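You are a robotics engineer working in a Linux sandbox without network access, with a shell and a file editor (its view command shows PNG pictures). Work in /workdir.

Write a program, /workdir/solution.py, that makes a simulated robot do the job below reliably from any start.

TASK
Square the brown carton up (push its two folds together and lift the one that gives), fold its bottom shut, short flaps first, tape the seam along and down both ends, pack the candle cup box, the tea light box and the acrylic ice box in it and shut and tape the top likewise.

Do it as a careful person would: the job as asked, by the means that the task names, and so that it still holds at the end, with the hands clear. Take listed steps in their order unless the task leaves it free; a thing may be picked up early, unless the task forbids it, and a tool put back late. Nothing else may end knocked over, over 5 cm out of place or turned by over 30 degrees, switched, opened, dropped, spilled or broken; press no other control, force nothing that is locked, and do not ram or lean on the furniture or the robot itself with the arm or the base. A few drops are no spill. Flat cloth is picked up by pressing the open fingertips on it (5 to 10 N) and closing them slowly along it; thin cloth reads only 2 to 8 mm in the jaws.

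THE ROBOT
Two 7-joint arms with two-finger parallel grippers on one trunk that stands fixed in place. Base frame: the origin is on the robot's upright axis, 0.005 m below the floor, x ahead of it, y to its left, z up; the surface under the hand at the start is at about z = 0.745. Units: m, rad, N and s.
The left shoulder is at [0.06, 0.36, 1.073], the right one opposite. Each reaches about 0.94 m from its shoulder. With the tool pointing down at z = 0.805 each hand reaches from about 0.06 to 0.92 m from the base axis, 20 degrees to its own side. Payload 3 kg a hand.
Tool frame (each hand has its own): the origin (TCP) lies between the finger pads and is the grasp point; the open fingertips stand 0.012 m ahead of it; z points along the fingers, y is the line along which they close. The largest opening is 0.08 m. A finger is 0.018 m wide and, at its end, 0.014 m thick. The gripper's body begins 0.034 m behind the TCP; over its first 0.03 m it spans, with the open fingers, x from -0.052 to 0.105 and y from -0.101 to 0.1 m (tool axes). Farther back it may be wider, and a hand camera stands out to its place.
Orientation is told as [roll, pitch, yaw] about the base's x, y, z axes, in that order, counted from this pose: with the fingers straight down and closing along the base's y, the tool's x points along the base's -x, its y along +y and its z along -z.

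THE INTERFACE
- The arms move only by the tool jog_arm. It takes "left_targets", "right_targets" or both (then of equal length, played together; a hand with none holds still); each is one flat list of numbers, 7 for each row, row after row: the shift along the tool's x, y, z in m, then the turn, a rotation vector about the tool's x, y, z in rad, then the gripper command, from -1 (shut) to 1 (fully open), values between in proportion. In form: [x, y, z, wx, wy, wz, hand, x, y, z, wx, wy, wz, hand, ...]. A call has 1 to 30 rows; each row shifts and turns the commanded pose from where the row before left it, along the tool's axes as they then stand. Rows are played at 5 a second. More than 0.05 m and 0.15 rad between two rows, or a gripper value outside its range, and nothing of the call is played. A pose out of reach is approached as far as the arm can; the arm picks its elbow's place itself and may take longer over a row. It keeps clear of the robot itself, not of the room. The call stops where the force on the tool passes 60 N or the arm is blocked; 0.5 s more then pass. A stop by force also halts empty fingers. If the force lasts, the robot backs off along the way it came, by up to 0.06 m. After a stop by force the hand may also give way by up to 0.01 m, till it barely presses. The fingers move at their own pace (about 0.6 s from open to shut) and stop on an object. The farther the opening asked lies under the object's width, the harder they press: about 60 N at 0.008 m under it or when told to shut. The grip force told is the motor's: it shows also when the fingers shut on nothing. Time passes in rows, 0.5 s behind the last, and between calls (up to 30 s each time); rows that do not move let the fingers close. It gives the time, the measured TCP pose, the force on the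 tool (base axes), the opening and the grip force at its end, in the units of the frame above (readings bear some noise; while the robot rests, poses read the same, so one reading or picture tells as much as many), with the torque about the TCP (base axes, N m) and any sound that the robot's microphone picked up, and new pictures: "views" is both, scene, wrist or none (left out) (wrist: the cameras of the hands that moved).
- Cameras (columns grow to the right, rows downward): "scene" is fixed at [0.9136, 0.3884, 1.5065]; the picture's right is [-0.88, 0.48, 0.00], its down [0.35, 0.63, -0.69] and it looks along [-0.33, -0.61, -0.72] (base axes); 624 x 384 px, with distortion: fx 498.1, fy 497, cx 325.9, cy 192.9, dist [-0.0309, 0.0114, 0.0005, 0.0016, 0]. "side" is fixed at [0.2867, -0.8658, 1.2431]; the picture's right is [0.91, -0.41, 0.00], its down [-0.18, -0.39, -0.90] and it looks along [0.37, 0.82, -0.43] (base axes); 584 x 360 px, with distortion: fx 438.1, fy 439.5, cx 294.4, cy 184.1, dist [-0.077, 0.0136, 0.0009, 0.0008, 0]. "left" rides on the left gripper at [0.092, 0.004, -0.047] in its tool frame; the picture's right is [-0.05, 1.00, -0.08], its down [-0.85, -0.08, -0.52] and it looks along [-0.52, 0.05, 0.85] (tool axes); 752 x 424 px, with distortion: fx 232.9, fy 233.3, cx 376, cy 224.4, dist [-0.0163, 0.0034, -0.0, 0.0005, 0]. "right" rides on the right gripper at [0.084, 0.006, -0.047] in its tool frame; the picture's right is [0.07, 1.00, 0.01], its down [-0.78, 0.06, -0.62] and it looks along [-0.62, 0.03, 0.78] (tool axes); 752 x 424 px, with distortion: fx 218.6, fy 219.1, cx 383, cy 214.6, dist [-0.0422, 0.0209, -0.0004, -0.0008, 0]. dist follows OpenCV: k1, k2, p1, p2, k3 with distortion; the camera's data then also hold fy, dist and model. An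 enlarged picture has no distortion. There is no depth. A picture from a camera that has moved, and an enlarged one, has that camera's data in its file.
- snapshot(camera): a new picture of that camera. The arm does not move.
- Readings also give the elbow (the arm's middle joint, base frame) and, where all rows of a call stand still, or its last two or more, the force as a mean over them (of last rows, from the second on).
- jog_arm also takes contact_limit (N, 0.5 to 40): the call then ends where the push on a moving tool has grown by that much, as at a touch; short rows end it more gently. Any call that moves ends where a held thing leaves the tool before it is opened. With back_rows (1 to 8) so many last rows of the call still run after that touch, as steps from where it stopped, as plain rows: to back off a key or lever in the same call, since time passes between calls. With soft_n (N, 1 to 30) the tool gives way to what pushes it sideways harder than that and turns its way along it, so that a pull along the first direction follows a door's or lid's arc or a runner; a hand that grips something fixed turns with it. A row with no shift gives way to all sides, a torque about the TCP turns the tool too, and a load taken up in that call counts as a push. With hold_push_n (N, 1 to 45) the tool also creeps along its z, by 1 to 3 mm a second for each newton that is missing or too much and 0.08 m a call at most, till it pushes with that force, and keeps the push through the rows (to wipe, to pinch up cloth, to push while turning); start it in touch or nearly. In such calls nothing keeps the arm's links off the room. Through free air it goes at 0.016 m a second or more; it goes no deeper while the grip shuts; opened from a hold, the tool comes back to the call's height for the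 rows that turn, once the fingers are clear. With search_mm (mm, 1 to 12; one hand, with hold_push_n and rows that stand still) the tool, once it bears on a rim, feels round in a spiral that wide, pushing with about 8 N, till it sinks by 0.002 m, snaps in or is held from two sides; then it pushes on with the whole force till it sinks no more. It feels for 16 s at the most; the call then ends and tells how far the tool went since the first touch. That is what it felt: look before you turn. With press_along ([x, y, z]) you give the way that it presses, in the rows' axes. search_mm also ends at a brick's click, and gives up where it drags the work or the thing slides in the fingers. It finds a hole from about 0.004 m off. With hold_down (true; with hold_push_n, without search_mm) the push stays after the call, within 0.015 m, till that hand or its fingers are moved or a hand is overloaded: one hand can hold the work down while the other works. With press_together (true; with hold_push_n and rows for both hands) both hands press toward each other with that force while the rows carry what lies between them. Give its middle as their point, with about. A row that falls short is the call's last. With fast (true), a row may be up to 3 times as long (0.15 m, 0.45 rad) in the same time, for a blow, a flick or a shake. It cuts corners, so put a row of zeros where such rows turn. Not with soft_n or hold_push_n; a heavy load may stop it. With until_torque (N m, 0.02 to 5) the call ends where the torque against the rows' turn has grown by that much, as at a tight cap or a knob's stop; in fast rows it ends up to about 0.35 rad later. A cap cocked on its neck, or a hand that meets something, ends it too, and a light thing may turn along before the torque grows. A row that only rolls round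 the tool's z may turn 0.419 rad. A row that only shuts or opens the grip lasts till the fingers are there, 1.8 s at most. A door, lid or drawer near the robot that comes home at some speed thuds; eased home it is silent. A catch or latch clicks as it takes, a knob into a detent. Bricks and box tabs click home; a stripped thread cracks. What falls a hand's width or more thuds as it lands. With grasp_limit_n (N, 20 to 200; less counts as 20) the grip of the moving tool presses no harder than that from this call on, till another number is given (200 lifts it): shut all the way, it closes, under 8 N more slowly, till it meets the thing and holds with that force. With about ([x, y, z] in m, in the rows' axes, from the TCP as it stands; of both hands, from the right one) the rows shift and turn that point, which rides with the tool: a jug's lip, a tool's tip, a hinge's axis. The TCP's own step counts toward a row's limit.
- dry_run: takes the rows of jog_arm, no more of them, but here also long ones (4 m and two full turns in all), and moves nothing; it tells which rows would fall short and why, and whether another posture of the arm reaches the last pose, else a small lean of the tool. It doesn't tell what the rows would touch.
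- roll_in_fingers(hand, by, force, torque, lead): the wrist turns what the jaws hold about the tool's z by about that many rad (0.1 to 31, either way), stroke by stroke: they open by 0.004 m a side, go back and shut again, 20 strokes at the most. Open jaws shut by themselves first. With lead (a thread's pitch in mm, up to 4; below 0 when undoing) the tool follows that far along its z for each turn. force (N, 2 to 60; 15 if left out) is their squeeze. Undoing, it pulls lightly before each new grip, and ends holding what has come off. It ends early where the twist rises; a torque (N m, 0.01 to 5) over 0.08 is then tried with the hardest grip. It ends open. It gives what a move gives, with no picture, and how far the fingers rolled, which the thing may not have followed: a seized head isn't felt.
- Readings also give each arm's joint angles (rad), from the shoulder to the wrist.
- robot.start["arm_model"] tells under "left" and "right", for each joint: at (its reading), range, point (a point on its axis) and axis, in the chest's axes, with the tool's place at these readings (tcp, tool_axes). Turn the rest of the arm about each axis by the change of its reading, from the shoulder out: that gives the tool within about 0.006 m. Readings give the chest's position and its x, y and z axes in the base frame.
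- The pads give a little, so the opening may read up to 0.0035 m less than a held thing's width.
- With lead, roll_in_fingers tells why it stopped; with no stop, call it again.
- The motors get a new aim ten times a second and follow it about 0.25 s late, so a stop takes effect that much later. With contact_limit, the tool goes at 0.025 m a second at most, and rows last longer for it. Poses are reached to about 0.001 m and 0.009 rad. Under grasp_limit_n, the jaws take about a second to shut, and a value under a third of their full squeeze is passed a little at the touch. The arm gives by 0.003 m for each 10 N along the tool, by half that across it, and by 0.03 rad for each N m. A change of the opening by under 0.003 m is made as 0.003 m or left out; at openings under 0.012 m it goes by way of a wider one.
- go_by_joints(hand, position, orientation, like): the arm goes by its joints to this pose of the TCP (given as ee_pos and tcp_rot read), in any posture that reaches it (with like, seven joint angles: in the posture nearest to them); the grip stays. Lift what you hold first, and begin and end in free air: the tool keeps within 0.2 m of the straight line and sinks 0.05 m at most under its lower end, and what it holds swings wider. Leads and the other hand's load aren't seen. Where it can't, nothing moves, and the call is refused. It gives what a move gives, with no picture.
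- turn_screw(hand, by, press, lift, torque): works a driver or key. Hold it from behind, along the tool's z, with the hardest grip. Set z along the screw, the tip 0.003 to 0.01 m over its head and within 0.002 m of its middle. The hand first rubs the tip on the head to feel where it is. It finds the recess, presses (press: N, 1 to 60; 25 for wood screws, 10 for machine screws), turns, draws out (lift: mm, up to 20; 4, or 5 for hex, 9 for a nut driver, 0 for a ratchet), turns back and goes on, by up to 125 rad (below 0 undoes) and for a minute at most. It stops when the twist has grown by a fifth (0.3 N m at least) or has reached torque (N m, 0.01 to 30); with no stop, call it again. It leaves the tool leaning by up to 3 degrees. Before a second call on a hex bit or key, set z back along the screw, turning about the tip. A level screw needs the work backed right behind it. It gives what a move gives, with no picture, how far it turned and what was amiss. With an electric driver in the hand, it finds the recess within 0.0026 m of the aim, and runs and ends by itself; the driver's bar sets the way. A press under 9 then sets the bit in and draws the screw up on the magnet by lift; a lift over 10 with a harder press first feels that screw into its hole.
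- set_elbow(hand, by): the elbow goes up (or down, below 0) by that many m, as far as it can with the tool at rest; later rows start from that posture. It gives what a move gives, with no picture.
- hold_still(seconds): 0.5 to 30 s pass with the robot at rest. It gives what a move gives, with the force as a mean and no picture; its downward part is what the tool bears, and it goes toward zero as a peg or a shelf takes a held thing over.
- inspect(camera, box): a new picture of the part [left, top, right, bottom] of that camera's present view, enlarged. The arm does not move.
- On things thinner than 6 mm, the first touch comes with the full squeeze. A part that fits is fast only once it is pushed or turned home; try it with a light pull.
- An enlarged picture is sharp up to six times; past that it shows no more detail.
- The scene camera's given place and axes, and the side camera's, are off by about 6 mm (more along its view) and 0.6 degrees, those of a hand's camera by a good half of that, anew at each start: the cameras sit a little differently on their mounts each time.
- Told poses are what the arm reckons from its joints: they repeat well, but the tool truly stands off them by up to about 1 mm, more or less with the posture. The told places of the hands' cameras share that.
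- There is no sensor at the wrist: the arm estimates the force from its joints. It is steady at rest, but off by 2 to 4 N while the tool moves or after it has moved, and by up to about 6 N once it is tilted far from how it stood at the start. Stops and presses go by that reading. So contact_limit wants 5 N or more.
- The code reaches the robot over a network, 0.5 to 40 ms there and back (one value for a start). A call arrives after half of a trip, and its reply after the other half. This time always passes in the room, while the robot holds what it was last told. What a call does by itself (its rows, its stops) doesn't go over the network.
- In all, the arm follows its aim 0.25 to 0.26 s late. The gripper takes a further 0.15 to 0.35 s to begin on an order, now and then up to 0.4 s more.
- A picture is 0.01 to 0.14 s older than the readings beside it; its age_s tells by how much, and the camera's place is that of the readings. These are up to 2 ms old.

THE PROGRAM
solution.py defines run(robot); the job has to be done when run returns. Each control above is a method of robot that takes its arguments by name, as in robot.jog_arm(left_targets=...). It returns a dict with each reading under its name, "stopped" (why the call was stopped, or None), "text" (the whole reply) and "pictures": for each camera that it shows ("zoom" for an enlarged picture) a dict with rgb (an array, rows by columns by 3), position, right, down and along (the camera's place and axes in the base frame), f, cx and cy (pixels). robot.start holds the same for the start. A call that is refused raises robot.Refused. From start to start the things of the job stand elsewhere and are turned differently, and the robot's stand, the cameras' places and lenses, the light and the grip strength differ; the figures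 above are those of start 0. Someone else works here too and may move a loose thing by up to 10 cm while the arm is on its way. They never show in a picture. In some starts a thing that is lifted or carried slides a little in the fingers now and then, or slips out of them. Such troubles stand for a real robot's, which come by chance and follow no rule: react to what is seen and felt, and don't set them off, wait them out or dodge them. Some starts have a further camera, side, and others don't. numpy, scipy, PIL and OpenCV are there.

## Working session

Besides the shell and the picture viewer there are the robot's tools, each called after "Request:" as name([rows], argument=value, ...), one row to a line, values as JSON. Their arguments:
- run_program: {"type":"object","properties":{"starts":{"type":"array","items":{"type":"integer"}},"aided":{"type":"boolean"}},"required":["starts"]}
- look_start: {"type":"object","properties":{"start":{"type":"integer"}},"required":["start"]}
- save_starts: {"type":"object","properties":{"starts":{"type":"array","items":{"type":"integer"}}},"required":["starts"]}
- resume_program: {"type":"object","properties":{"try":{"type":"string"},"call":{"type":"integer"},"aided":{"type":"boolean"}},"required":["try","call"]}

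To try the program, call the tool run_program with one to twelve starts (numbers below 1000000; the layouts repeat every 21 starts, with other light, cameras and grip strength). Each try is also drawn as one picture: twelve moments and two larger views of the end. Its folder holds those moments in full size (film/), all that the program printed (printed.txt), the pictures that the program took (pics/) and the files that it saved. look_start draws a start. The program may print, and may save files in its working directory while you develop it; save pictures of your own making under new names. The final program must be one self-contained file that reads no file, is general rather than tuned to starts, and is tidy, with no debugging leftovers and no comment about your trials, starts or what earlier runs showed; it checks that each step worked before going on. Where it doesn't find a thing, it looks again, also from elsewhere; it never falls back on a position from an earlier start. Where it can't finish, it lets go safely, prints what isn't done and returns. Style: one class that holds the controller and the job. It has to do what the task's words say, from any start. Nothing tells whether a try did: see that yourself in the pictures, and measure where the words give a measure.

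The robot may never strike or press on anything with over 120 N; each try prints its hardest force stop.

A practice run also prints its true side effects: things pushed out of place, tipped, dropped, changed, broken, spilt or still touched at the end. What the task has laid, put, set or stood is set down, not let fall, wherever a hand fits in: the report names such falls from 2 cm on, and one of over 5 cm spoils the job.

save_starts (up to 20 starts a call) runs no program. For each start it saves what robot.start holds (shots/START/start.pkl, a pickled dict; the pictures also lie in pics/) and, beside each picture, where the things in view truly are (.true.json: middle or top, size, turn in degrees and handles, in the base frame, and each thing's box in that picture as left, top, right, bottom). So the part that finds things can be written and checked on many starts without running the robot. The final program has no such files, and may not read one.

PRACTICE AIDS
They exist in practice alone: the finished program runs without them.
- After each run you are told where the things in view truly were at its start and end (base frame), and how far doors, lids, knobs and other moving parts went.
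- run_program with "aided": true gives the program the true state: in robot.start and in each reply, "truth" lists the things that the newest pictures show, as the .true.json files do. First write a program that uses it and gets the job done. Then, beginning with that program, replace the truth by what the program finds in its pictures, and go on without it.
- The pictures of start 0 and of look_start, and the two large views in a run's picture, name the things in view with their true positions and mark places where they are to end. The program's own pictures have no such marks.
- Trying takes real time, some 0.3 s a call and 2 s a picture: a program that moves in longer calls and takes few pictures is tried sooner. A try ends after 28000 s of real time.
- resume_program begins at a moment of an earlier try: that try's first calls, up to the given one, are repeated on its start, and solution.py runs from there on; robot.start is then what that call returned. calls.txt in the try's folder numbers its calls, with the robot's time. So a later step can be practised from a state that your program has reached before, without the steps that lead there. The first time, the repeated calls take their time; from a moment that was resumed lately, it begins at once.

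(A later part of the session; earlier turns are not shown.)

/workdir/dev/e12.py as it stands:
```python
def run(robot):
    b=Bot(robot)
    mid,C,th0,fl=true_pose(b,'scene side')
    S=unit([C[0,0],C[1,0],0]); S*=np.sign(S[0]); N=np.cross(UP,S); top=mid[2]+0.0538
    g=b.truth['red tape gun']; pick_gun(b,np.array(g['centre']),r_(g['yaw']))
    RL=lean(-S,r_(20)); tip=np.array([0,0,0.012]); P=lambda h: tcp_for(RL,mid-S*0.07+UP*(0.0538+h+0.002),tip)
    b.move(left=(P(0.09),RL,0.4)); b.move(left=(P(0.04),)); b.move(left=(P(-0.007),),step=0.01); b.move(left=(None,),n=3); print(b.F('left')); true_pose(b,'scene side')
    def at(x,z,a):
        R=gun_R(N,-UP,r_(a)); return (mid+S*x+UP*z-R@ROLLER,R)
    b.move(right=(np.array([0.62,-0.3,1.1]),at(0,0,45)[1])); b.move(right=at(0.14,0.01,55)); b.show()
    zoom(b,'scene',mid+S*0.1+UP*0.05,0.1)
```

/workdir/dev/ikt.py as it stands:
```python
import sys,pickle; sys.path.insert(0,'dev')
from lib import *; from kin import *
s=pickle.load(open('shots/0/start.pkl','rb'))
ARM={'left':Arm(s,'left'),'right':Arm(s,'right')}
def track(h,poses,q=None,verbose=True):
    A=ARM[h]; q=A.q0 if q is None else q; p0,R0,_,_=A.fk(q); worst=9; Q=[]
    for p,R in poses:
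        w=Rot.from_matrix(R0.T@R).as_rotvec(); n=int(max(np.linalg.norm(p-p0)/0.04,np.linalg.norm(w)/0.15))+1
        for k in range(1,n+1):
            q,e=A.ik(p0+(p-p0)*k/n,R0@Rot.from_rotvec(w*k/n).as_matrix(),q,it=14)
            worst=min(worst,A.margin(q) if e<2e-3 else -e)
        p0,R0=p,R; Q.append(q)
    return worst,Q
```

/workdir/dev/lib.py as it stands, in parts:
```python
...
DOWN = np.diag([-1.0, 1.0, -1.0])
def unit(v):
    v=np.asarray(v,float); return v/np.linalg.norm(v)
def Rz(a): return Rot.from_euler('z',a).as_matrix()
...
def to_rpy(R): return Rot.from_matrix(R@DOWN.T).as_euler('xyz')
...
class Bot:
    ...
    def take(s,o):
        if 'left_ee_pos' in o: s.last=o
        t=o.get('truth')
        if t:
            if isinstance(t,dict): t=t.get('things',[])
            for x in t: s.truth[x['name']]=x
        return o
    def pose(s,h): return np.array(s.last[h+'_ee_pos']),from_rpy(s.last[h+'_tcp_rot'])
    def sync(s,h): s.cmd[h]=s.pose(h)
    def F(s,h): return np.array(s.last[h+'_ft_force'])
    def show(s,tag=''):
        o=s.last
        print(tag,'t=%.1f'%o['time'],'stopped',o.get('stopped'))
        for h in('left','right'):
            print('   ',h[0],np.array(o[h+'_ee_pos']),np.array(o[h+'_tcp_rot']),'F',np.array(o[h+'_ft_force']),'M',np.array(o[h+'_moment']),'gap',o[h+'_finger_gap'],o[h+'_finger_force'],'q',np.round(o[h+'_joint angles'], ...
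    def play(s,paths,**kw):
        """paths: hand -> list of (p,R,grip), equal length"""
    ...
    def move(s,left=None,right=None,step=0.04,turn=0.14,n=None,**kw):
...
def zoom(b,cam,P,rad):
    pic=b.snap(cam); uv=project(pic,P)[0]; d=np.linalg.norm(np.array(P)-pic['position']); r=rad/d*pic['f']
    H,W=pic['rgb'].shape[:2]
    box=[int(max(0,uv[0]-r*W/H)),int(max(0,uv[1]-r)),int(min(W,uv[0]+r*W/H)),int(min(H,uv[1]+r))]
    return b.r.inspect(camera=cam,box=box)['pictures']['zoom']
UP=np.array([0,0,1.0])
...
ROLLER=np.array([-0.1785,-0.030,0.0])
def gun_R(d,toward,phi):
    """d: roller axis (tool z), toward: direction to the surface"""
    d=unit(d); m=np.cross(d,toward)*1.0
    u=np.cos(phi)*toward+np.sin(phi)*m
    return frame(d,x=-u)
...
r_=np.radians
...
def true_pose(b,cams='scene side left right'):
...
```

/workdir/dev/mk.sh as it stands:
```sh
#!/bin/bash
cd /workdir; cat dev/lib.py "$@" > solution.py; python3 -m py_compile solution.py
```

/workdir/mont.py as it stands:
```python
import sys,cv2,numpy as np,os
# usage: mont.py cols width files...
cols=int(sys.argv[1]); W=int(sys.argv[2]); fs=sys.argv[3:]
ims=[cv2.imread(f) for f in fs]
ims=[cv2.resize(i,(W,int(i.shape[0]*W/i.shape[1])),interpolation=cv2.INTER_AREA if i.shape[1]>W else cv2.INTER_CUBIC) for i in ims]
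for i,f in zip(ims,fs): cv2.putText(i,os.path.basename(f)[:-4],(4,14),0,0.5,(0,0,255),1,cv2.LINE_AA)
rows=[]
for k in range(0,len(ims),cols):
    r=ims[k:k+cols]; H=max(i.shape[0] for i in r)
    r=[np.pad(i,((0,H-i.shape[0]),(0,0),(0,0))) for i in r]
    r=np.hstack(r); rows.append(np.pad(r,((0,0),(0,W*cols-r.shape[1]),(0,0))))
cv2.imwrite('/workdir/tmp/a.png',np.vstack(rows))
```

Request:
resume_program(try="028_start0", call=218, aided=true)

```text
start 0: the program crashed; ended at 173 s after 2 calls; force stops 0; side effects: none; picture: runs/029_start0/film.png
truly, at the start (base frame, m): brown carton middle [0.578, -0.151, 0.747], turned -114.0 degrees; candle cup box middle [0.765, 0.006, 0.766], turned -137.0 degrees; brown carton inside top [0.537, -0.133, 0.816], turned -114.0 degrees; tea light box middle [0.529, 0.085, 0.764], turned 107.0 degrees; acrylic ice box middle [0.431, 0.057, 0.765], turned -87.0 degrees; brown carton back top flap middle [0.601, -0.309, 0.755], turned to 0.0 degrees (shut 90.0, open 0.0); brown carton right top flap middle [0.587, -0.333, 0.749], turned to -0.0 degrees (shut 90.0, open 0.0); brown carton back wall middle [0.523, -0.275, 0.755], turned to 178.0 degrees (shut 90.0, open 0.0); brown carton right wall middle [0.512, -0.3, 0.749], turned to 2.0 degrees (shut 90.0, open 0.0); red tape gun middle [0.661, -0.464, 0.774], turned 61.0 degrees; brown carton front top flap middle [0.655, -0.185, 0.747], turned to 0.0 degrees (shut 90.0, open 0.0); brown carton left top flap middle [0.663, -0.158, 0.753], turned to 0.0 degrees (shut 90.0, open 0.0); brown carton back bottom flap middle [0.445, -0.241, 0.755], turned to 0.0 degrees (shut 90.0, open 0.0); brown carton left wall middle [0.589, -0.126, 0.753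], turned to 2.0 degrees (shut 90.0, open 0.0); brown carton right bottom flap middle [0.438, -0.267, 0.749], turned to -0.0 degrees (shut 90.0, open 0.0); brown carton front bottom flap middle [0.5, -0.117, 0.747], turned to 0.0 degrees (shut 90.0, open 0.0)
truly, at the end (base frame, m): brown carton middle [0.543, -0.171, 0.864], turned 1.0 degrees; candle cup box middle [0.765, 0.006, 0.766], turned -137.0 degrees; brown carton inside top [0.542, -0.102, 0.909], turned 1.0 degrees; tea light box middle [0.529, 0.085, 0.764], turned 107.0 degrees; acrylic ice box middle [0.403, 0.075, 0.765], turned -115.0 degrees; brown carton front bottom flap middle [0.543, -0.145, 0.937], turned to 48.6 degrees (shut 90.0, open 0.0); brown carton back bottom flap middle [0.548, -0.06, 0.935], turned to 52.9 degrees (shut 90.0, open 0.0); brown carton left bottom flap middle [0.483, -0.105, 0.912], turned to 88.5 degrees (shut 90.0, open 0.0); brown carton right bottom flap middle [0.607, -0.099, 0.912], turned to 88.6 degrees (shut 90.0, open 0.0); brown carton back wall middle [0.547, -0.033, 0.864], turned to 92.9 degrees (shut 90.0, open 0.0); brown carton left wall middle [0.448, -0.104, 0.864], turned to 87.1 degrees (shut 90.0, open 0.0); brown carton right wall middle [0.642, -0.1, 0.864], turned to 87.1 degrees (shut 90.0, open 0.0); brown carton front top flap middle [0.543, -0.171, 0.779], turned to 0.9 degrees (shut 90.0, open 0.0); brown carton back top flap middle [0.547, -0.034, 0.779], turned to 1.6 degrees (shut 90.0, open 0.0); brown carton left top flap middle [0.448, -0.104, 0.783], turned to -1.1 degrees (shut 90.0, open 0.0); brown carton right top flap middle [0.642, -0.1, 0.783], turned to -0.9 degrees (shut 90.0, open 0.0)
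truly, parts that move: brown carton back top flap turns from 90 (shut) to 0 (open) degrees: 0 at the start, -5.1 to 5.4 on the way, 1.6 at the end; brown carton right top flap turns from 90 (shut) to 0 (open) degrees: -0 at the start, -0.9 to -0 on the way, -0.9 at the end; brown carton back wall turns from 90 (shut) to 0 (open) degrees: 178 at the start, 92.7 to 178 on the way, 92.9 at the end; brown carton right wall turns from 90 (shut) to 0 (open) degrees: 2 at the start, 2 to 87.3 on the way, 87.1 at the end; brown carton front top flap turns from 90 (shut) to 0 (open) degrees: 0 at the start, 0 to 6 on the way, 0.9 at the end; brown carton left top flap turns from 90 (shut) to 0 (open) degrees: 0 at the start, -1.1 to 0 on the way, -1.1 at the end; brown carton back bottom flap turns from 90 (shut) to 0 (open) degrees: 0 at the start, -0.8 to 90.6 on the way, 52.9 at the end; brown carton left wall turns from 90 (shut) to 0 (open) degrees: 2 at the start, 2 to 87.3 on the way, 87.1 at the end
   th 87.1 bb=53 fb=49 lb=88 rb=89 bt=2 ft=1 lt=-1 rt=-1 mid [ 0.545 -0.102  0.864] yaw 1 T [-0. -0. -1.] err 0.001
Traceback (most recent call last):
  File "solution.py", line 174, in run
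    g=b.truth['red tape gun']; pick_gun(b,np.array(g['centre']),r_(g['yaw']))
      ~~~~~~~^^^^^^^^^^^^^^^^
KeyError: 'red tape gun'
```

```bash
cd /workdir && sed -i "s/g=b.truth\['red tape gun'\]; pick_gun(b,np.array(g\['centre'\]),r_(g\['yaw'\]))/pick_gun(b,np.array([0.661,-0.464,0.774]),r_(61))/" dev/e12.py && cat >> dev/e12.py <<'EOF'
    def st(tag):
        b.move(right=(None,),n=3); p,R=b.pose('right'); q=p+R@ROLLER-mid
        print(tag,'roller %.4f %.4f'%(q@S,q[2]),b.F('right'),np.array(b.last['right_moment']),'L',b.F('left'))
    st('free')
    b.move(right=at(0.115,0.01,55),step=0.01); st('near')
    for x in(0.109,0.105,0.101): b.move(right=at(x,0.01,55),step=0.004); st(x)
    zoom(b,'scene',mid+S*0.1+UP*0.05,0.1)
    b.move(right=at(0.103,0.05,45),step=0.005); st('up'); zoom(b,'scene',mid+S*0.1+UP*0.05,0.1)
    for a in(30,60,90): b.move(right=at(0.0985+0.008*np.cos(r_(a)),0.0538+0.008*np.sin(r_(a)),45-a/2),step=0.005); st(a)
    b.move(right=at(0.05,0.0618,0),step=0.005); st('top'); zoom(b,'scene',mid+S*0.1+UP*0.05,0.1); true_pose(b,'scene side'); print(list(b.truth))
EOF
dev/mk.sh dev/e12.py
```

```text
(no output)
```

Request:
resume_program(try="028_start0", call=218, aided=true)

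```text
start 0: the program ran to its end; ended at 210 s after 43 calls; force stops 0; side effects: carton back bottom is still touched; carton front bottom is still touched; carton taper is still touched; picture: runs/030_start0/film.png
truly, at the start (base frame, m): brown carton middle [0.578, -0.151, 0.747], turned -114.0 degrees; candle cup box middle [0.765, 0.006, 0.766], turned -137.0 degrees; brown carton inside top [0.537, -0.133, 0.816], turned -114.0 degrees; tea light box middle [0.529, 0.085, 0.764], turned 107.0 degrees; acrylic ice box middle [0.431, 0.057, 0.765], turned -87.0 degrees; brown carton back top flap middle [0.601, -0.309, 0.755], turned to 0.0 degrees (shut 90.0, open 0.0); brown carton right top flap middle [0.587, -0.333, 0.749], turned to -0.0 degrees (shut 90.0, open 0.0); brown carton back wall middle [0.523, -0.275, 0.755], turned to 178.0 degrees (shut 90.0, open 0.0); brown carton right wall middle [0.512, -0.3, 0.749], turned to 2.0 degrees (shut 90.0, open 0.0); red tape gun middle [0.661, -0.464, 0.774], turned 61.0 degrees; brown carton front top flap middle [0.655, -0.185, 0.747], turned to 0.0 degrees (shut 90.0, open 0.0); brown carton left top flap middle [0.663, -0.158, 0.753], turned to 0.0 degrees (shut 90.0, open 0.0); brown carton back bottom flap middle [0.445, -0.241, 0.755], turned to 0.0 degrees (shut 90.0, open 0.0); brown carton left wall middle [0.589, -0.126, 0.753], turned to 2.0 degrees (shut 90.0, open 0.0); brown carton right bottom flap middle [0.438, -0.267, 0.749], turned to -0.0 degrees (shut 90.0, open 0.0); brown carton front bottom flap middle [0.5, -0.117, 0.747], turned to 0.0 degrees (shut 90.0, open 0.0)
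truly, at the end (base frame, m): brown carton middle [0.543, -0.172, 0.864], turned 1.0 degrees; candle cup box middle [0.765, 0.006, 0.766], turned -137.0 degrees; brown carton inside top [0.542, -0.103, 0.909], turned 1.0 degrees; tea light box middle [0.529, 0.085, 0.764], turned 107.0 degrees; acrylic ice box middle [0.403, 0.075, 0.765], turned -115.0 degrees; brown carton left bottom flap middle [0.482, -0.105, 0.911], turned to 90.0 degrees (shut 90.0, open 0.0); red tape gun middle [0.601, -0.364, 1.011], turned 141.0 degrees; brown carton left wall middle [0.448, -0.104, 0.864], turned to 87.1 degrees (shut 90.0, open 0.0); brown carton front bottom flap middle [0.542, -0.138, 0.914], turned to 90.3 degrees (shut 90.0, open 0.0); brown carton back bottom flap middle [0.548, -0.068, 0.914], turned to 90.3 degrees (shut 90.0, open 0.0); brown carton back wall middle [0.547, -0.034, 0.864], turned to 92.9 degrees (shut 90.0, open 0.0); brown carton right bottom flap middle [0.607, -0.1, 0.911], turned to 90.0 degrees (shut 90.0, open 0.0); brown carton left top flap middle [0.447, -0.104, 0.783], turned to -1.1 degrees (shut 90.0, open 0.0); brown carton front top flap middle [0.543, -0.171, 0.779], turned to 1.5 degrees (shut 90.0, open 0.0); brown carton right wall middle [0.642, -0.101, 0.864], turned to 87.1 degrees (shut 90.0, open 0.0); brown carton back top flap middle [0.547, -0.034, 0.779], turned to 1.4 degrees (shut 90.0, open 0.0)
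truly, parts that move: brown carton back top flap turns from 90 (shut) to 0 (open) degrees: 0 at the start, 0 to 1.6 on the way, 1.4 at the end; brown carton right top flap turns from 90 (shut) to 0 (open) degrees: -0 at the start, -0.9 to -0 on the way, -0.9 at the end; brown carton back wall turns from 90 (shut) to 0 (open) degrees: 178 at the start, 92.9 to 178 on the way, 92.9 at the end; brown carton right wall turns from 90 (shut) to 0 (open) degrees: 2 at the start, 2 to 87.1 on the way, 87.1 at the end; brown carton front top flap turns from 90 (shut) to 0 (open) degrees: 0 at the start, 0 to 1.8 on the way, 1.5 at the end; brown carton left top flap turns from 90 (shut) to 0 (open) degrees: 0 at the start, -1.1 to 0 on the way, -1.1 at the end; brown carton back bottom flap turns from 90 (shut) to 0 (open) degrees: 0 at the start, 0 to 90.3 on the way, 90.3 at the end; brown carton left wall turns from 90 (shut) to 0 (open) degrees: 2 at the start, 2 to 87.1 on the way, 87.1 at the end
hed as far as the arm can: row 1 (row 1: the arm would meet the other arm; short by 0.004 m and 0.017 rad)']
NOTE ['the right forearm leant on something, up to 4 N']
0.105 roller -0.0454 0.1834 [ 0.3  1.8 -2.9] [-0.23  0.1  -0.14] L [-0.7  1.4 17.4]
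SHORT ['right hand out of reach, approached as far as the arm can: row 1 (row 1: the arm would meet the other arm; short by 0.004 m and 0.017 rad)']
NOTE ['the right forearm leant on something, up to 5 N']
0.101 roller -0.0454 0.1834 [ 0.3  1.9 -2.9] [-0.23  0.09 -0.15] L [-0.7  1.4 17.4]
SHORT ['right hand out of reach, approached as far as the arm can: row 1 (row 1: the arm would meet the other arm; short by 0.005 m and 0.017 rad)']
NOTE ['the right forearm leant on something, up to 5 N']
up roller -0.0454 0.1834 [ 0.3  1.9 -2.9] [-0.22  0.1  -0.12] L [-0.6  1.3 17.5]
SHORT ['right hand out of reach, approached as far as the arm can: row 1 (row 1: the arm would meet the other arm; short by 0.005 m and 0.017 rad)']
NOTE ['the right forearm leant on something, up to 5 N']
30 roller -0.0454 0.1834 [ 0.3  1.9 -2.9] [-0.23  0.08 -0.13] L [-0.7  1.2 17.4]
SHORT ['right hand out of reach, approached as far as the arm can: row 1 (row 1: the arm would meet the other arm; short by 0.005 m and 0.017 rad)']
NOTE ['the right forearm leant on something, up to 5 N']
60 roller -0.0454 0.1834 [ 0.3  2.  -3. ] [-0.24  0.08 -0.14] L [-0.7  1.3 17.4]
SHORT ['right hand out of reach, approached as far as the arm can: row 1 (row 1: the arm would meet the other arm; short by 0.005 m and 0.035 rad)']
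NOTE ['the right forearm leant on something, up to 5 N']
90 roller -0.0454 0.1834 [ 0.3  2.  -2.9] [-0.22  0.1  -0.13] L [-0.8  1.3 17.3]
SHORT ['right hand out of reach, approached as far as the arm can: row 1 (row 1: the arm would meet the other arm; short by 0.005 m and 0.035 rad)']
NOTE ['the right forearm leant on something, up to 5 N']
top roller -0.0454 0.1834 [ 0.4  1.9 -2.9] [-0.22  0.07 -0.13] L [-0.8  1.2 17.4]
   th 87.1 bb=90 fb=90 lb=90 rb=90 bt=1 ft=2 lt=-1 mid [ 0.545 -0.103  0.864] yaw 1 T [ 0.  0. -1.] err 0.001
['candle cup box', 'tea light box', 'acrylic ice box', 'red tape gun', 'brown carton', 'brown carton inside', 'brown carton left bottom flap', 'brown carton left wall', 'brown carton front bottom flap', 'brown carton back bottom flap', 'brown carton back wall', 'brown carton right bottom flap', 'brown carton left top flap', 'brown carton front top flap', 'brown carton right wall', 'brown carton back top flap']
```

```bash
cd /workdir && cut -c1-260 runs/030_start0/printed.txt | head -18; ls runs/030_start0/film; python3 mont.py 2 640 runs/030_start0/film/*04*.png runs/030_start0/pics/*side.png 2>&1 | tail -1
```

```text
   th 87.1 bb=53 fb=49 lb=88 rb=89 bt=2 ft=1 lt=-1 rt=-1 mid [ 0.545 -0.102  0.864] yaw 1 T [-0. -0. -1.] err 0.001
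gripped t=179.2 stopped None
    l [ 0.5412 -0.0098  1.0499] [-0.007 -0.7   -1.543] F [ 0.7 -0.8 -1.3] M [ 0.08 -0.19 -0.08] gap 0.0522 0.0 q [-0.87  0.74  1.52  2.21 -0.3   0.5  -0.83]
    r [ 0.6586 -0.5069  0.7744] [0.    0.    1.065] F [-1.4  0.1  1.9] M [-0.04 -0.1   0.01] gap 0.0221 60.3 q [-2.53 -1.01  2.22  1.85  1.07  0.87 -1.93]
lifted t=181.2 stopped None
    l [ 0.5417 -0.0099  1.0502] [-0.007 -0.7   -1.543] F [0.1 0.5 0.1] M [ 0.1  -0.25 -0.05] gap 0.0522 0.2 q [-0.87  0.74  1.52  2.21 -0.3   0.5  -0.83]
    r [ 0.6591 -0.5062  0.9246] [-0.002  0.009  1.065] F [-0.6 -0.9 -2.9] M [-0.19  0.06  0.33] gap 0.0221 60.0 q [-2.37 -0.79  1.98  1.9   0.84  1.05 -1.82]
[ 1.4  0.4 14.7]
   th 87.1 bb=90 fb=90 lb=90 rb=90 bt=1 ft=2 lt=-1 mid [ 0.545 -0.103  0.864] yaw 1 T [ 0.  0. -1.] err 0.001
SHORT ['right hand out of reach, approached as far as the arm can: row 14 (row 14: the arm would meet the other arm; short by 0.01 m and 0.105 rad)']
SHORT ['right hand out of reach, approached as far as the arm can: row 1 (row 1: the arm would meet the other arm; short by 0.037 m and 0.105 rad)']
 t=192.2 stopped None
    l [ 0.4709 -0.1043  0.9307] [-0.002 -0.358  0.019] F [ 0.3  0.8 18.5] M [ 0.17 -0.04 -0.01] gap 0.0554 0.1 q [ 0.22  0.41  0.69  2.05 -0.88  0.71  1.53]
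    r [ 0.6348 -0.3837  1.0301] [-1.164  0.054  2.449] F [ 0.6  2.  -3.4] M [-0.07  0.05 -0.09] gap 0.0221 60.4 q [-2.   -1.14  1.48  2.38  2.24  1.9  -3.64]
NOTE ['the right forearm leant on something, up to 7 N']
free roller -0.0444 0.1840 [ 0.6  2.  -3.4] [-0.09  0.06 -0.09] L [ 0.1  0.7 18.2]
SHORT ['right hand out of reach, approached as far as the arm can: row 1 (row 1: the arm would meet the other arm; short by 0.01 m and 0.035 rad)']
NOTE ['the right forearm leant on something, up to 7 N']
00_173s.png
01_173s.png
02_184s.png
03_184s.png
04_188s.png
05_192s.png
06_201s.png
07_202s.png
08_210s.png
09_210s.png
10_210s.png
11_210s.png
```

View /workdir/runs/030_start0/film.png

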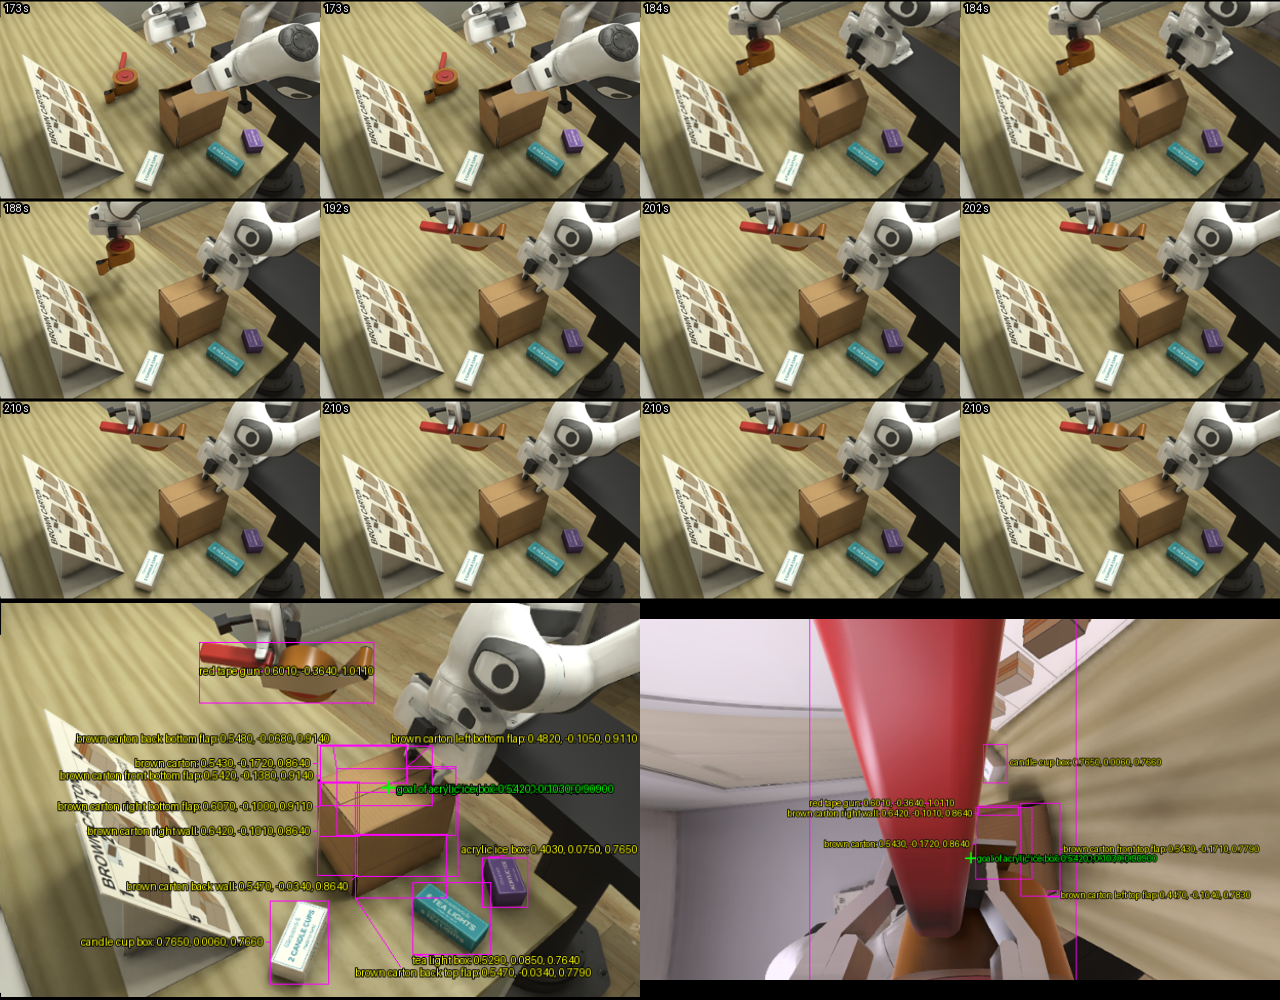

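```bash
cd /workdir && sed -n '219,236p' runs/030_start0/calls.txt | tr '\n' ';' && cat > tmp/t.py <<'EOF'
import sys; sys.path.insert(0,'dev')
from ikt import *
N=np.array([0,1.,0]); S=np.array([1.,0,0])
for mid in([0.545,-0.1,0.864],[0.65,-0.1,0.864],[0.6,0.0,0.864],[0.5,-0.2,0.864]):
    mid=np.array(mid)
    def at(x,z,a):
        R=gun_R(N,-UP,r_(a)); return (mid+S*x+UP*z-R@ROLLER,R)
    P=[([0.55,-0.35,1.05],DOWN),([0.55,-0.25,1.1],at(0,0,-90)[1]),at(0.14,0.1,-20),at(0.11,0.0,55),at(0.1,0.06,30),at(0,0.06,0),at(-0.1,0.06,-45),at(-0.11,0,-90),at(-0.11,0,-45)]
    P=[(np.array(p),R) for p,R in P]
    w,Q=track('right',P); print(mid,w)
    for q in Q[2:]: print('  ',np.round(q,2))
EOF
python3 tmp/t.py
```

```text
219 173.4 s snapshot;220 173.4 s snapshot;221 175.9 s jog_arm;222 177.4 s jog_arm;223 179.2 s jog_arm;224 181.2 s jog_arm;225 184.2 s jog_arm;226 185.1 s jog_arm;227 186.6 s jog_arm;228 187.7 s jog_arm;229 187.7 s snapshot;230 187.7 s snapshot;231 191.5 s jog_arm;232 192.2 s jog_arm;233 192.2 s snapshot;234 192.2 s inspect;235 193.3 s jog_arm;236 194.0 s jog_arm;[ 0.545 -0.1    0.864] 0.006762689046501791
   [ 0.18  0.28 -0.09  1.93  1.65  1.51  0.59]
   [0.07 1.13 0.01 1.02 1.6  1.5  1.95]
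   [0.04 0.7  0.06 1.47 1.59 1.48 1.49]
   [0.01 0.14 0.11 2.21 1.64 1.47 0.79]
   [ 0.08 -0.48  0.15  2.95  1.78  1.49 -0.12]
   [ 0.08  0.19  0.17  3.    1.82  1.55 -1.61]
   [ 0.09 -0.27  0.14  2.96  1.79  1.51 -0.33]
[ 0.65  -0.1    0.864] -0.11331846811390975
   [ 0.14  0.59 -0.08  1.47  1.65  1.52  0.73]
   [ 0.08  1.5  -0.01  0.36  1.61  1.48  2.08]
   [ 0.09  1.33 -0.05  0.43  1.63  1.5   1.91]
   [0.06 0.41 0.04 1.83 1.62 1.48 0.9 ]
   [ 0.08 -0.14  0.08  2.63  1.7   1.48 -0.14]
   [ 0.09  0.29  0.09  2.74  1.74  1.53 -1.46]
   [ 0.06  0.    0.1   2.65  1.71  1.5  -0.3 ]
[0.6   0.    0.864] -0.06740192025712129
   [ 0.26  0.48 -0.    1.62  1.71  1.35  0.67]
   [0.17 1.32 0.11 0.69 1.55 1.32 1.99]
   [0.12 0.99 0.2  1.01 1.51 1.29 1.66]
   [-0.    0.35  0.34  1.94  1.69  1.26  0.84]
   [ 0.05 -0.2   0.44  2.67  2.    1.35 -0.16]
   [ 0.06  0.31  0.46  2.75  2.07  1.4  -1.54]
   [-0.03 -0.04  0.52  2.69  2.02  1.36 -0.34]
[ 0.5   -0.2    0.864] -0.11026025661969752
   [ 0.09  0.16 -0.2   2.09  1.53  1.67  0.54]
   [-0.01  0.95 -0.1   1.34  1.59  1.67  1.81]
   [-0.01  0.56 -0.08  1.69  1.55  1.66  1.41]
   [-0.02  0.02 -0.1   2.36  1.49  1.65  0.76]
   [-0.12 -0.68 -0.14  3.04  1.34  1.66 -0.06]
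   [-0.18  0.15 -0.09  3.04  1.29  1.55 -1.68]
   [-0.23 -0.44 -0.02  3.04  1.35  1.68 -0.32]
```

```bash
cd /workdir && cat > dev/e12.py <<'EOF'
def run(robot):
    b=Bot(robot)
    mid,C,th0,fl=true_pose(b,'scene side')
    S=unit([C[0,0],C[1,0],0]); S*=np.sign(S[0]); N=np.cross(UP,S)
    def at(x,z,a):
        R=gun_R(N,-UP,r_(a)); return (mid+S*x+UP*z-R@ROLLER,R)
    p,R=at(0.17,0.1,10)
    b.move(right=([0.6,-0.42,1.05],Rz(r_(30))@DOWN))
    o=b.take(robot.go_by_joints(hand='right',position=list(map(float,p)),orientation=list(map(float,to_rpy(R))),like=[0.1,0.7,0,1.4,1.6,1.5,1.2])); b.sync('right'); b.show()
    def st(tag):
        b.move(right=(None,),n=3); p,R=b.pose('right'); q=p+R@ROLLER-mid
        print(tag,'roller %.4f %.4f'%(q@S,q[2]),b.F('right'),np.array(b.last['right_moment']),'L',b.F('left'))
    b.move(right=at(0.14,0.01,45)); st('free')
    if b.short: return
    b.move(right=at(0.115,0.01,45),step=0.01); st('near')
    for x in(0.109,0.105,0.101): b.move(right=at(x,0.01,45),step=0.004); st(x)
    zoom(b,'scene',mid+S*0.1+UP*0.05,0.1)
    b.move(right=at(0.103,0.05,45),step=0.005); st('up'); zoom(b,'scene',mid+S*0.1+UP*0.05,0.1)
    for a in(30,60,90): b.move(right=at(0.0985+0.008*np.cos(r_(a)),0.0538+0.008*np.sin(r_(a)),45-a/3),step=0.005); st(a)
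    b.move(right=at(0.05,0.0618,15),step=0.005); st('top'); zoom(b,'scene',mid+S*0.1+UP*0.05,0.1); true_pose(b,'scene side'); print([k for k in b.truth if 'carton' not in k])
EOF
dev/mk.sh dev/e12.py
```

```text
(no output)
```

Request:
resume_program(try="030_start0", call=228, aided=true)

```text
start 0: the program crashed; ended at 189 s after 4 calls; force stops 0; side effects: carton back bottom is still touched; carton front bottom is still touched; carton taper is still touched; picture: runs/031_start0/film.png
truly, at the start (base frame, m): brown carton middle [0.578, -0.151, 0.747], turned -114.0 degrees; candle cup box middle [0.765, 0.006, 0.766], turned -137.0 degrees; brown carton inside top [0.537, -0.133, 0.816], turned -114.0 degrees; tea light box middle [0.529, 0.085, 0.764], turned 107.0 degrees; acrylic ice box middle [0.431, 0.057, 0.765], turned -87.0 degrees; brown carton back top flap middle [0.601, -0.309, 0.755], turned to 0.0 degrees (shut 90.0, open 0.0); brown carton right top flap middle [0.587, -0.333, 0.749], turned to -0.0 degrees (shut 90.0, open 0.0); brown carton back wall middle [0.523, -0.275, 0.755], turned to 178.0 degrees (shut 90.0, open 0.0); brown carton right wall middle [0.512, -0.3, 0.749], turned to 2.0 degrees (shut 90.0, open 0.0); red tape gun middle [0.661, -0.464, 0.774], turned 61.0 degrees; brown carton front top flap middle [0.655, -0.185, 0.747], turned to 0.0 degrees (shut 90.0, open 0.0); brown carton left top flap middle [0.663, -0.158, 0.753], turned to 0.0 degrees (shut 90.0, open 0.0); brown carton back bottom flap middle [0.445, -0.241, 0.755], turned to 0.0 degrees (shut 90.0, open 0.0); brown carton left wall middle [0.589, -0.126, 0.753], turned to 2.0 degrees (shut 90.0, open 0.0); brown carton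 right bottom flap middle [0.438, -0.267, 0.749], turned to -0.0 degrees (shut 90.0, open 0.0); brown carton front bottom flap middle [0.5, -0.117, 0.747], turned to 0.0 degrees (shut 90.0, open 0.0)
truly, at the end (base frame, m): brown carton middle [0.543, -0.172, 0.864], turned 1.0 degrees; candle cup box middle [0.765, 0.006, 0.766], turned -137.0 degrees; brown carton inside top [0.542, -0.103, 0.909], turned 1.0 degrees; tea light box middle [0.529, 0.085, 0.764], turned 107.0 degrees; acrylic ice box middle [0.403, 0.075, 0.765], turned -115.0 degrees; brown carton left bottom flap middle [0.482, -0.106, 0.911], turned to 90.0 degrees (shut 90.0, open 0.0); red tape gun middle [0.625, -0.385, 1.049], turned 30.0 degrees; brown carton left wall middle [0.448, -0.104, 0.864], turned to 87.1 degrees (shut 90.0, open 0.0); brown carton front bottom flap middle [0.542, -0.138, 0.914], turned to 90.3 degrees (shut 90.0, open 0.0); brown carton back bottom flap middle [0.548, -0.068, 0.914], turned to 90.3 degrees (shut 90.0, open 0.0); brown carton back wall middle [0.547, -0.034, 0.864], turned to 92.9 degrees (shut 90.0, open 0.0); brown carton right bottom flap middle [0.607, -0.1, 0.911], turned to 90.0 degrees (shut 90.0, open 0.0); brown carton left top flap middle [0.447, -0.104, 0.783], turned to -1.1 degrees (shut 90.0, open 0.0); brown carton front top flap middle [0.543, -0.171, 0.779], turned to 1.6 degrees (shut 90.0, open 0.0); brown carton right wall middle [0.642, -0.101, 0.864], turned to 87.1 degrees (shut 90.0, open 0.0); brown carton back top flap middle [0.547, -0.034, 0.779], turned to 1.4 degrees (shut 90.0, open 0.0)
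truly, parts that move: brown carton back top flap turns from 90 (shut) to 0 (open) degrees: 0 at the start, 0 to 1.6 on the way, 1.4 at the end; brown carton right top flap turns from 90 (shut) to 0 (open) degrees: -0 at the start, -0.9 to -0 on the way, -0.9 at the end; brown carton back wall turns from 90 (shut) to 0 (open) degrees: 178 at the start, 92.9 to 178 on the way, 92.9 at the end; brown carton right wall turns from 90 (shut) to 0 (open) degrees: 2 at the start, 2 to 87.1 on the way, 87.1 at the end; brown carton front top flap turns from 90 (shut) to 0 (open) degrees: 0 at the start, 0 to 1.7 on the way, 1.6 at the end; brown carton left top flap turns from 90 (shut) to 0 (open) degrees: 0 at the start, -1.1 to 0 on the way, -1.1 at the end; brown carton back bottom flap turns from 90 (shut) to 0 (open) degrees: 0 at the start, 0 to 90.3 on the way, 90.3 at the end; brown carton left wall turns from 90 (shut) to 0 (open) degrees: 2 at the start, 2 to 87.1 on the way, 87.1 at the end
   th 87.1 bb=90 fb=90 lb=90 rb=90 bt=1 ft=2 lt=-1 mid [ 0.545 -0.103  0.864] yaw 1 T [ 0.  0. -1.] err 0.001
Traceback (most recent call last):
  File "solution.py", line 178, in run
    o=b.take(robot.go_by_joints(hand='right',position=list(map(float,p)),orientation=list(map(float,to_rpy(R))),like=[0.1,0.7,0,1.4,1.6,1.5,1.2])); b.sync('right'); b.show()
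             ~~~~~~~~~~~~~~~~~~^^^^^^^^^^^^^^^^^^^^^^^^^^^^^^^^^^^^^^^^^^^^^^^^^^^^^^^^^^^^^^^^^^^^^^^^^^^^^^^^^^^^^^^^^^^^^^^^^^^^^^^^^^^^^^^^^^
Refused: it found no way there; nothing moved
```

```bash
cd /workdir && python3 - <<'EOF'
s=open('dev/e12.py').read()
i=s.index("    o=b.take(robot.go_by_joints"); j=s.index("\n",i)
s=s[:i]+"    b.move(right=([0.6,-0.3,1.1],at(0,0,-70)[1])); b.move(right=(p,R)); b.show()"+s[j:]
s=s.replace("Rz(r_(30))@DOWN","DOWN")
open('dev/e12.py','w').write(s)
EOF
dev/mk.sh dev/e12.py
```

```text
(no output)
```

Request:
resume_program(try="030_start0", call=228, aided=true)

```text
start 0: the program ran to its end; ended at 223 s after 33 calls; force stops 0; side effects: carton back bottom is still touched; carton front bottom is still touched; carton taper is still touched; picture: runs/032_start0/film.png
truly, at the start (base frame, m): brown carton middle [0.578, -0.151, 0.747], turned -114.0 degrees; candle cup box middle [0.765, 0.006, 0.766], turned -137.0 degrees; brown carton inside top [0.537, -0.133, 0.816], turned -114.0 degrees; tea light box middle [0.529, 0.085, 0.764], turned 107.0 degrees; acrylic ice box middle [0.431, 0.057, 0.765], turned -87.0 degrees; brown carton back top flap middle [0.601, -0.309, 0.755], turned to 0.0 degrees (shut 90.0, open 0.0); brown carton right top flap middle [0.587, -0.333, 0.749], turned to -0.0 degrees (shut 90.0, open 0.0); brown carton back wall middle [0.523, -0.275, 0.755], turned to 178.0 degrees (shut 90.0, open 0.0); brown carton right wall middle [0.512, -0.3, 0.749], turned to 2.0 degrees (shut 90.0, open 0.0); red tape gun middle [0.661, -0.464, 0.774], turned 61.0 degrees; brown carton front top flap middle [0.655, -0.185, 0.747], turned to 0.0 degrees (shut 90.0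, open 0.0); brown carton left top flap middle [0.663, -0.158, 0.753], turned to 0.0 degrees (shut 90.0, open 0.0); brown carton back bottom flap middle [0.445, -0.241, 0.755], turned to 0.0 degrees (shut 90.0, open 0.0); brown carton left wall middle [0.589, -0.126, 0.753], turned to 2.0 degrees (shut 90.0, open 0.0); brown carton right bottom flap middle [0.438, -0.267, 0.749], turned to -0.0 degrees (shut 90.0, open 0.0); brown carton front bottom flap middle [0.5, -0.117, 0.747], turned to 0.0 degrees (shut 90.0, open 0.0)
truly, at the end (base frame, m): brown carton middle [0.538, -0.173, 0.864], turned 1.0 degrees; candle cup box middle [0.765, 0.006, 0.766], turned -137.0 degrees; brown carton inside top [0.537, -0.104, 0.909], turned 1.0 degrees; tea light box middle [0.529, 0.085, 0.764], turned 107.0 degrees; acrylic ice box middle [0.403, 0.075, 0.765], turned -115.0 degrees; brown carton left bottom flap middle [0.477, -0.106, 0.911], turned to 90.0 degrees (shut 90.0, open 0.0); red tape gun middle [0.695, -0.102, 1.062], turned 51.0 degrees; brown carton left wall middle [0.443, -0.106, 0.864], turned to 87.6 degrees (shut 90.0, open 0.0); brown carton front bottom flap middle [0.537, -0.139, 0.914], turned to 90.3 degrees (shut 90.0, open 0.0); brown carton back bottom flap middle [0.542, -0.069, 0.914], turned to 90.4 degrees (shut 90.0, open 0.0); brown carton back wall middle [0.541, -0.035, 0.864], turned to 92.4 degrees (shut 90.0, open 0.0); brown carton right bottom flap middle [0.602, -0.102, 0.911], turned to 90.0 degrees (shut 90.0, open 0.0); brown carton left top flap middle [0.442, -0.106, 0.783], turned to -1.1 degrees (shut 90.0, open 0.0); brown carton front top flap middle [0.538, -0.172, 0.779], turned to 1.8 degrees (shut 90.0, open 0.0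); brown carton right wall middle [0.636, -0.102, 0.864], turned to 87.6 degrees (shut 90.0, open 0.0); brown carton back top flap middle [0.541, -0.035, 0.779], turned to 0.3 degrees (shut 90.0, open 0.0)
truly, parts that move: brown carton back top flap turns from 90 (shut) to 0 (open) degrees: 0 at the start, 0 to 1.3 on the way, 0.3 at the end; brown carton right top flap turns from 90 (shut) to 0 (open) degrees: -0 at the start, -0 to -0 on the way, -0 at the end; brown carton back wall turns from 90 (shut) to 0 (open) degrees: 178 at the start, 92.4 to 178 on the way, 92.4 at the end; brown carton right wall turns from 90 (shut) to 0 (open) degrees: 2 at the start, 2 to 87.6 on the way, 87.6 at the end; brown carton front top flap turns from 90 (shut) to 0 (open) degrees: 0 at the start, 0 to 1.8 on the way, 1.8 at the end; brown carton left top flap turns from 90 (shut) to 0 (open) degrees: 0 at the start, -1.1 to 0 on the way, -1.1 at the end; brown carton back bottom flap turns from 90 (shut) to 0 (open) degrees: 0 at the start, 0 to 90.4 on the way, 90.4 at the end; brown carton left wall turns from 90 (shut) to 0 (open) degrees: 2 at the start, 2 to 87.6 on the way, 87.6 at the end
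   th 87.1 bb=90 fb=90 lb=90 rb=90 bt=1 ft=2 lt=-1 mid [ 0.545 -0.103  0.864] yaw 1 T [ 0.  0. -1.] err 0.001
 t=195.2 stopped None
    l [ 0.4711 -0.1044  0.9308] [-0.002 -0.358  0.019] F [ 0.8 -0.3 14.2] M [ 0.29 -0.02  0.15] gap 0.0554 0.1 q [ 0.22  0.41  0.69  2.05 -0.88  0.71  1.53]
    r [ 0.777  -0.0982  1.1325] [-1.578  1.402 -3.133] F [-0.5 -1.2 -3.7] M [ 0.02  0.1  -0.11] gap 0.0221 59.9 q [-2.52 -0.84  2.31  1.37  2.1   1.84  1.36]
free roller 0.1419 0.0074 [-0.2  0.5 -3.3] [-0.14  0.02  0.1 ] L [ 1.6  0.7 14.2]
near roller 0.1161 0.0084 [ 1.   0.3 -3.2] [-0.09  0.1   0.13] L [ 1.7  0.5 14.1]
NOTE ['heard: rip']
0.109 roller 0.1143 0.0062 [ 5.4  0.3 -2.5] [-0.12 -0.48  0.01] L [-0.8  1.4 14.8]
0.105 roller 0.1126 0.0042 [ 8.7  0.1 -2.4] [-0.02 -0.8  -0.14] L [-3.1  1.8 14.4]
0.101 roller 0.1111 0.0044 [12.6  0.4 -1.8] [ 0.01 -1.18 -0.12] L [-7.2  2.3 14. ]
NOTE ['heard: rip']
up roller 0.1106 0.0439 [ 9.7 -0.6 -4.1] [-0.1  -0.92 -0.08] L [-7.2  2.2 13.9]
NOTE ['heard: rip']
30 roller 0.1068 0.0568 [ 2.3 -0.3 -2.8] [0.27 0.16 0.06] L [-4.4  1.3 13.5]
60 roller 0.1057 0.0598 [ 5.9 -0.7  0.4] [-0.07 -0.19  0.02] L [-4.5  1.4 13.6]
90 roller 0.1057 0.0600 [ 6.7 -1.1 -1.2] [ 0.09 -0.65 -0.13] L [-4.8  1.8 13.8]
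top roller 0.0730 0.0654 [20. -1. 17.] [ 0.21 -2.52 -0.17] L [-8.7  2.2 13.9]
   th 87.6 bb=90 fb=90 lb=90 rb=90 ft=2 lt=-1 mid [ 0.539 -0.104  0.864] yaw 1 T [ 0. -0. -1.] err 0.001
['candle cup box', 'tea light box', 'acrylic ice box', 'red tape gun']
```

```bash
cd /workdir && ls runs/032_start0/pics/*zoom.png && python3 mont.py 2 700 $(ls runs/032_start0/pics/*zoom.png | tail -3) $(ls runs/032_start0/pics/*side.png | tail -1)
```

```text
runs/032_start0/pics/285_zoom.png
runs/032_start0/pics/289_zoom.png
runs/032_start0/pics/300_zoom.png
```

View /workdir/tmp/a.png

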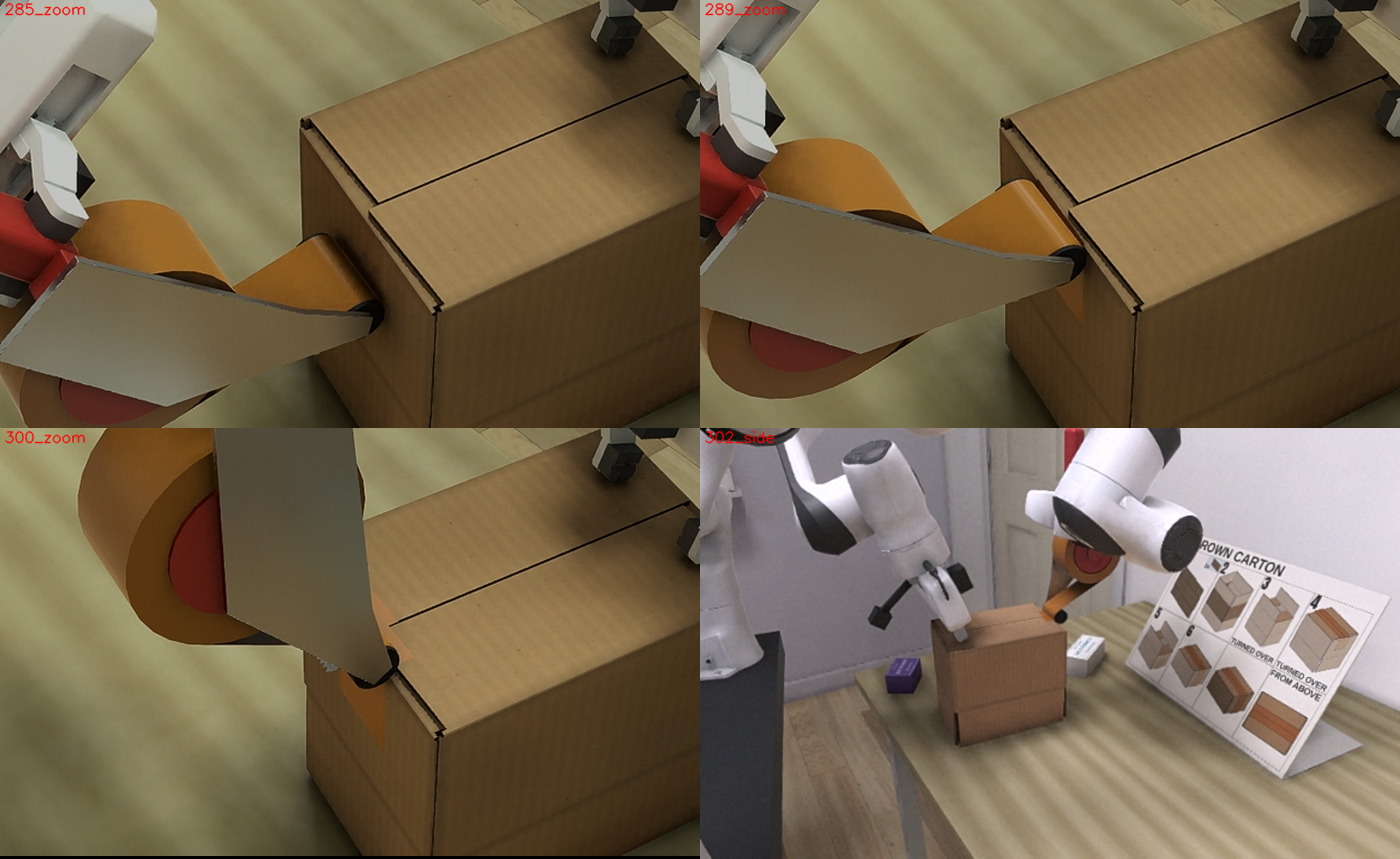

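```bash
cd /workdir && sed -n '229,240p' runs/032_start0/calls.txt | tr '\n' ';' ; cat > dev/e13.py <<'EOF'
ROLLER=np.array([-0.1807,-0.0327,0.0])
def run(robot):
    b=Bot(robot); b.quiet=True
    mid,C,th0,fl=true_pose(b,'scene side')
    S=unit([C[0,0],C[1,0],0]); S*=np.sign(S[0]); N=np.cross(UP,S)
    def at(x,z,a):
        R=gun_R(N,-UP,r_(a)); return (mid+S*x+UP*z-R@ROLLER,R)
    def st(tag):
        b.move(right=(None,),n=3); p,R=b.pose('right'); q=p+R@ROLLER-mid
        print(tag,'roller %.4f %.4f'%(q@S,q[2]),b.F('right'),np.array(b.last['right_moment']),'L',b.F('left'),b.last['right_finger_gap'])
    def go(x,z,a,x0,z0,a0,n):
        b.play({'right':[at(x0+(x-x0)*k/n,z0+(z-z0)*k/n,a0+(a-a0)*k/n)+(-1.0,) for k in range(1,n+1)]})
    b.move(right=([0.6,-0.42,1.05],DOWN)); b.move(right=([0.6,-0.3,1.1],at(0,0,-70)[1])); b.move(right=at(0.17,0.1,10))
    b.move(right=at(0.14,0.007,40)); st('free')
    b.move(right=at(0.115,0.007,40),step=0.01); st('near')
    b.move(right=at(0.109,0.007,40),step=0.004); st('press')
    b.move(right=at(0.109,0.052,40),step=0.008); st('up')
    b.move(right=at(0.107,0.062,38),step=0.005); st('c1')
    b.move(right=at(0.099,0.069,34),step=0.005); st('c2')
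    b.move(right=at(0.088,0.068,30),step=0.005); st('c3')
    b.move(right=at(0.08,0.063,25),step=0.005); st('c4')
    b.move(right=at(0.04,0.063,15),step=0.008); st('top')
    b.move(right=at(-0.005,0.063,15),step=0.008); st('top2'); zoom(b,'scene',mid+S*0.05+UP*0.05,0.1)
    b.move(left=(b.cmd['left'][0]+UP*0.06,),step=0.02); st('left off'); true_pose(b,'scene side'); zoom(b,'scene',mid+UP*0.05,0.1)
EOF
dev/mk.sh dev/e13.py
```

```text
229 187.7 s snapshot;230 187.7 s snapshot;231 189.8 s jog_arm;232 192.7 s jog_arm;233 195.2 s jog_arm;234 196.8 s jog_arm;235 197.9 s jog_arm;236 199.1 s jog_arm;237 200.2 s jog_arm;238 201.1 s jog_arm;239 202.2 s jog_arm;240 202.9 s jog_arm;
```

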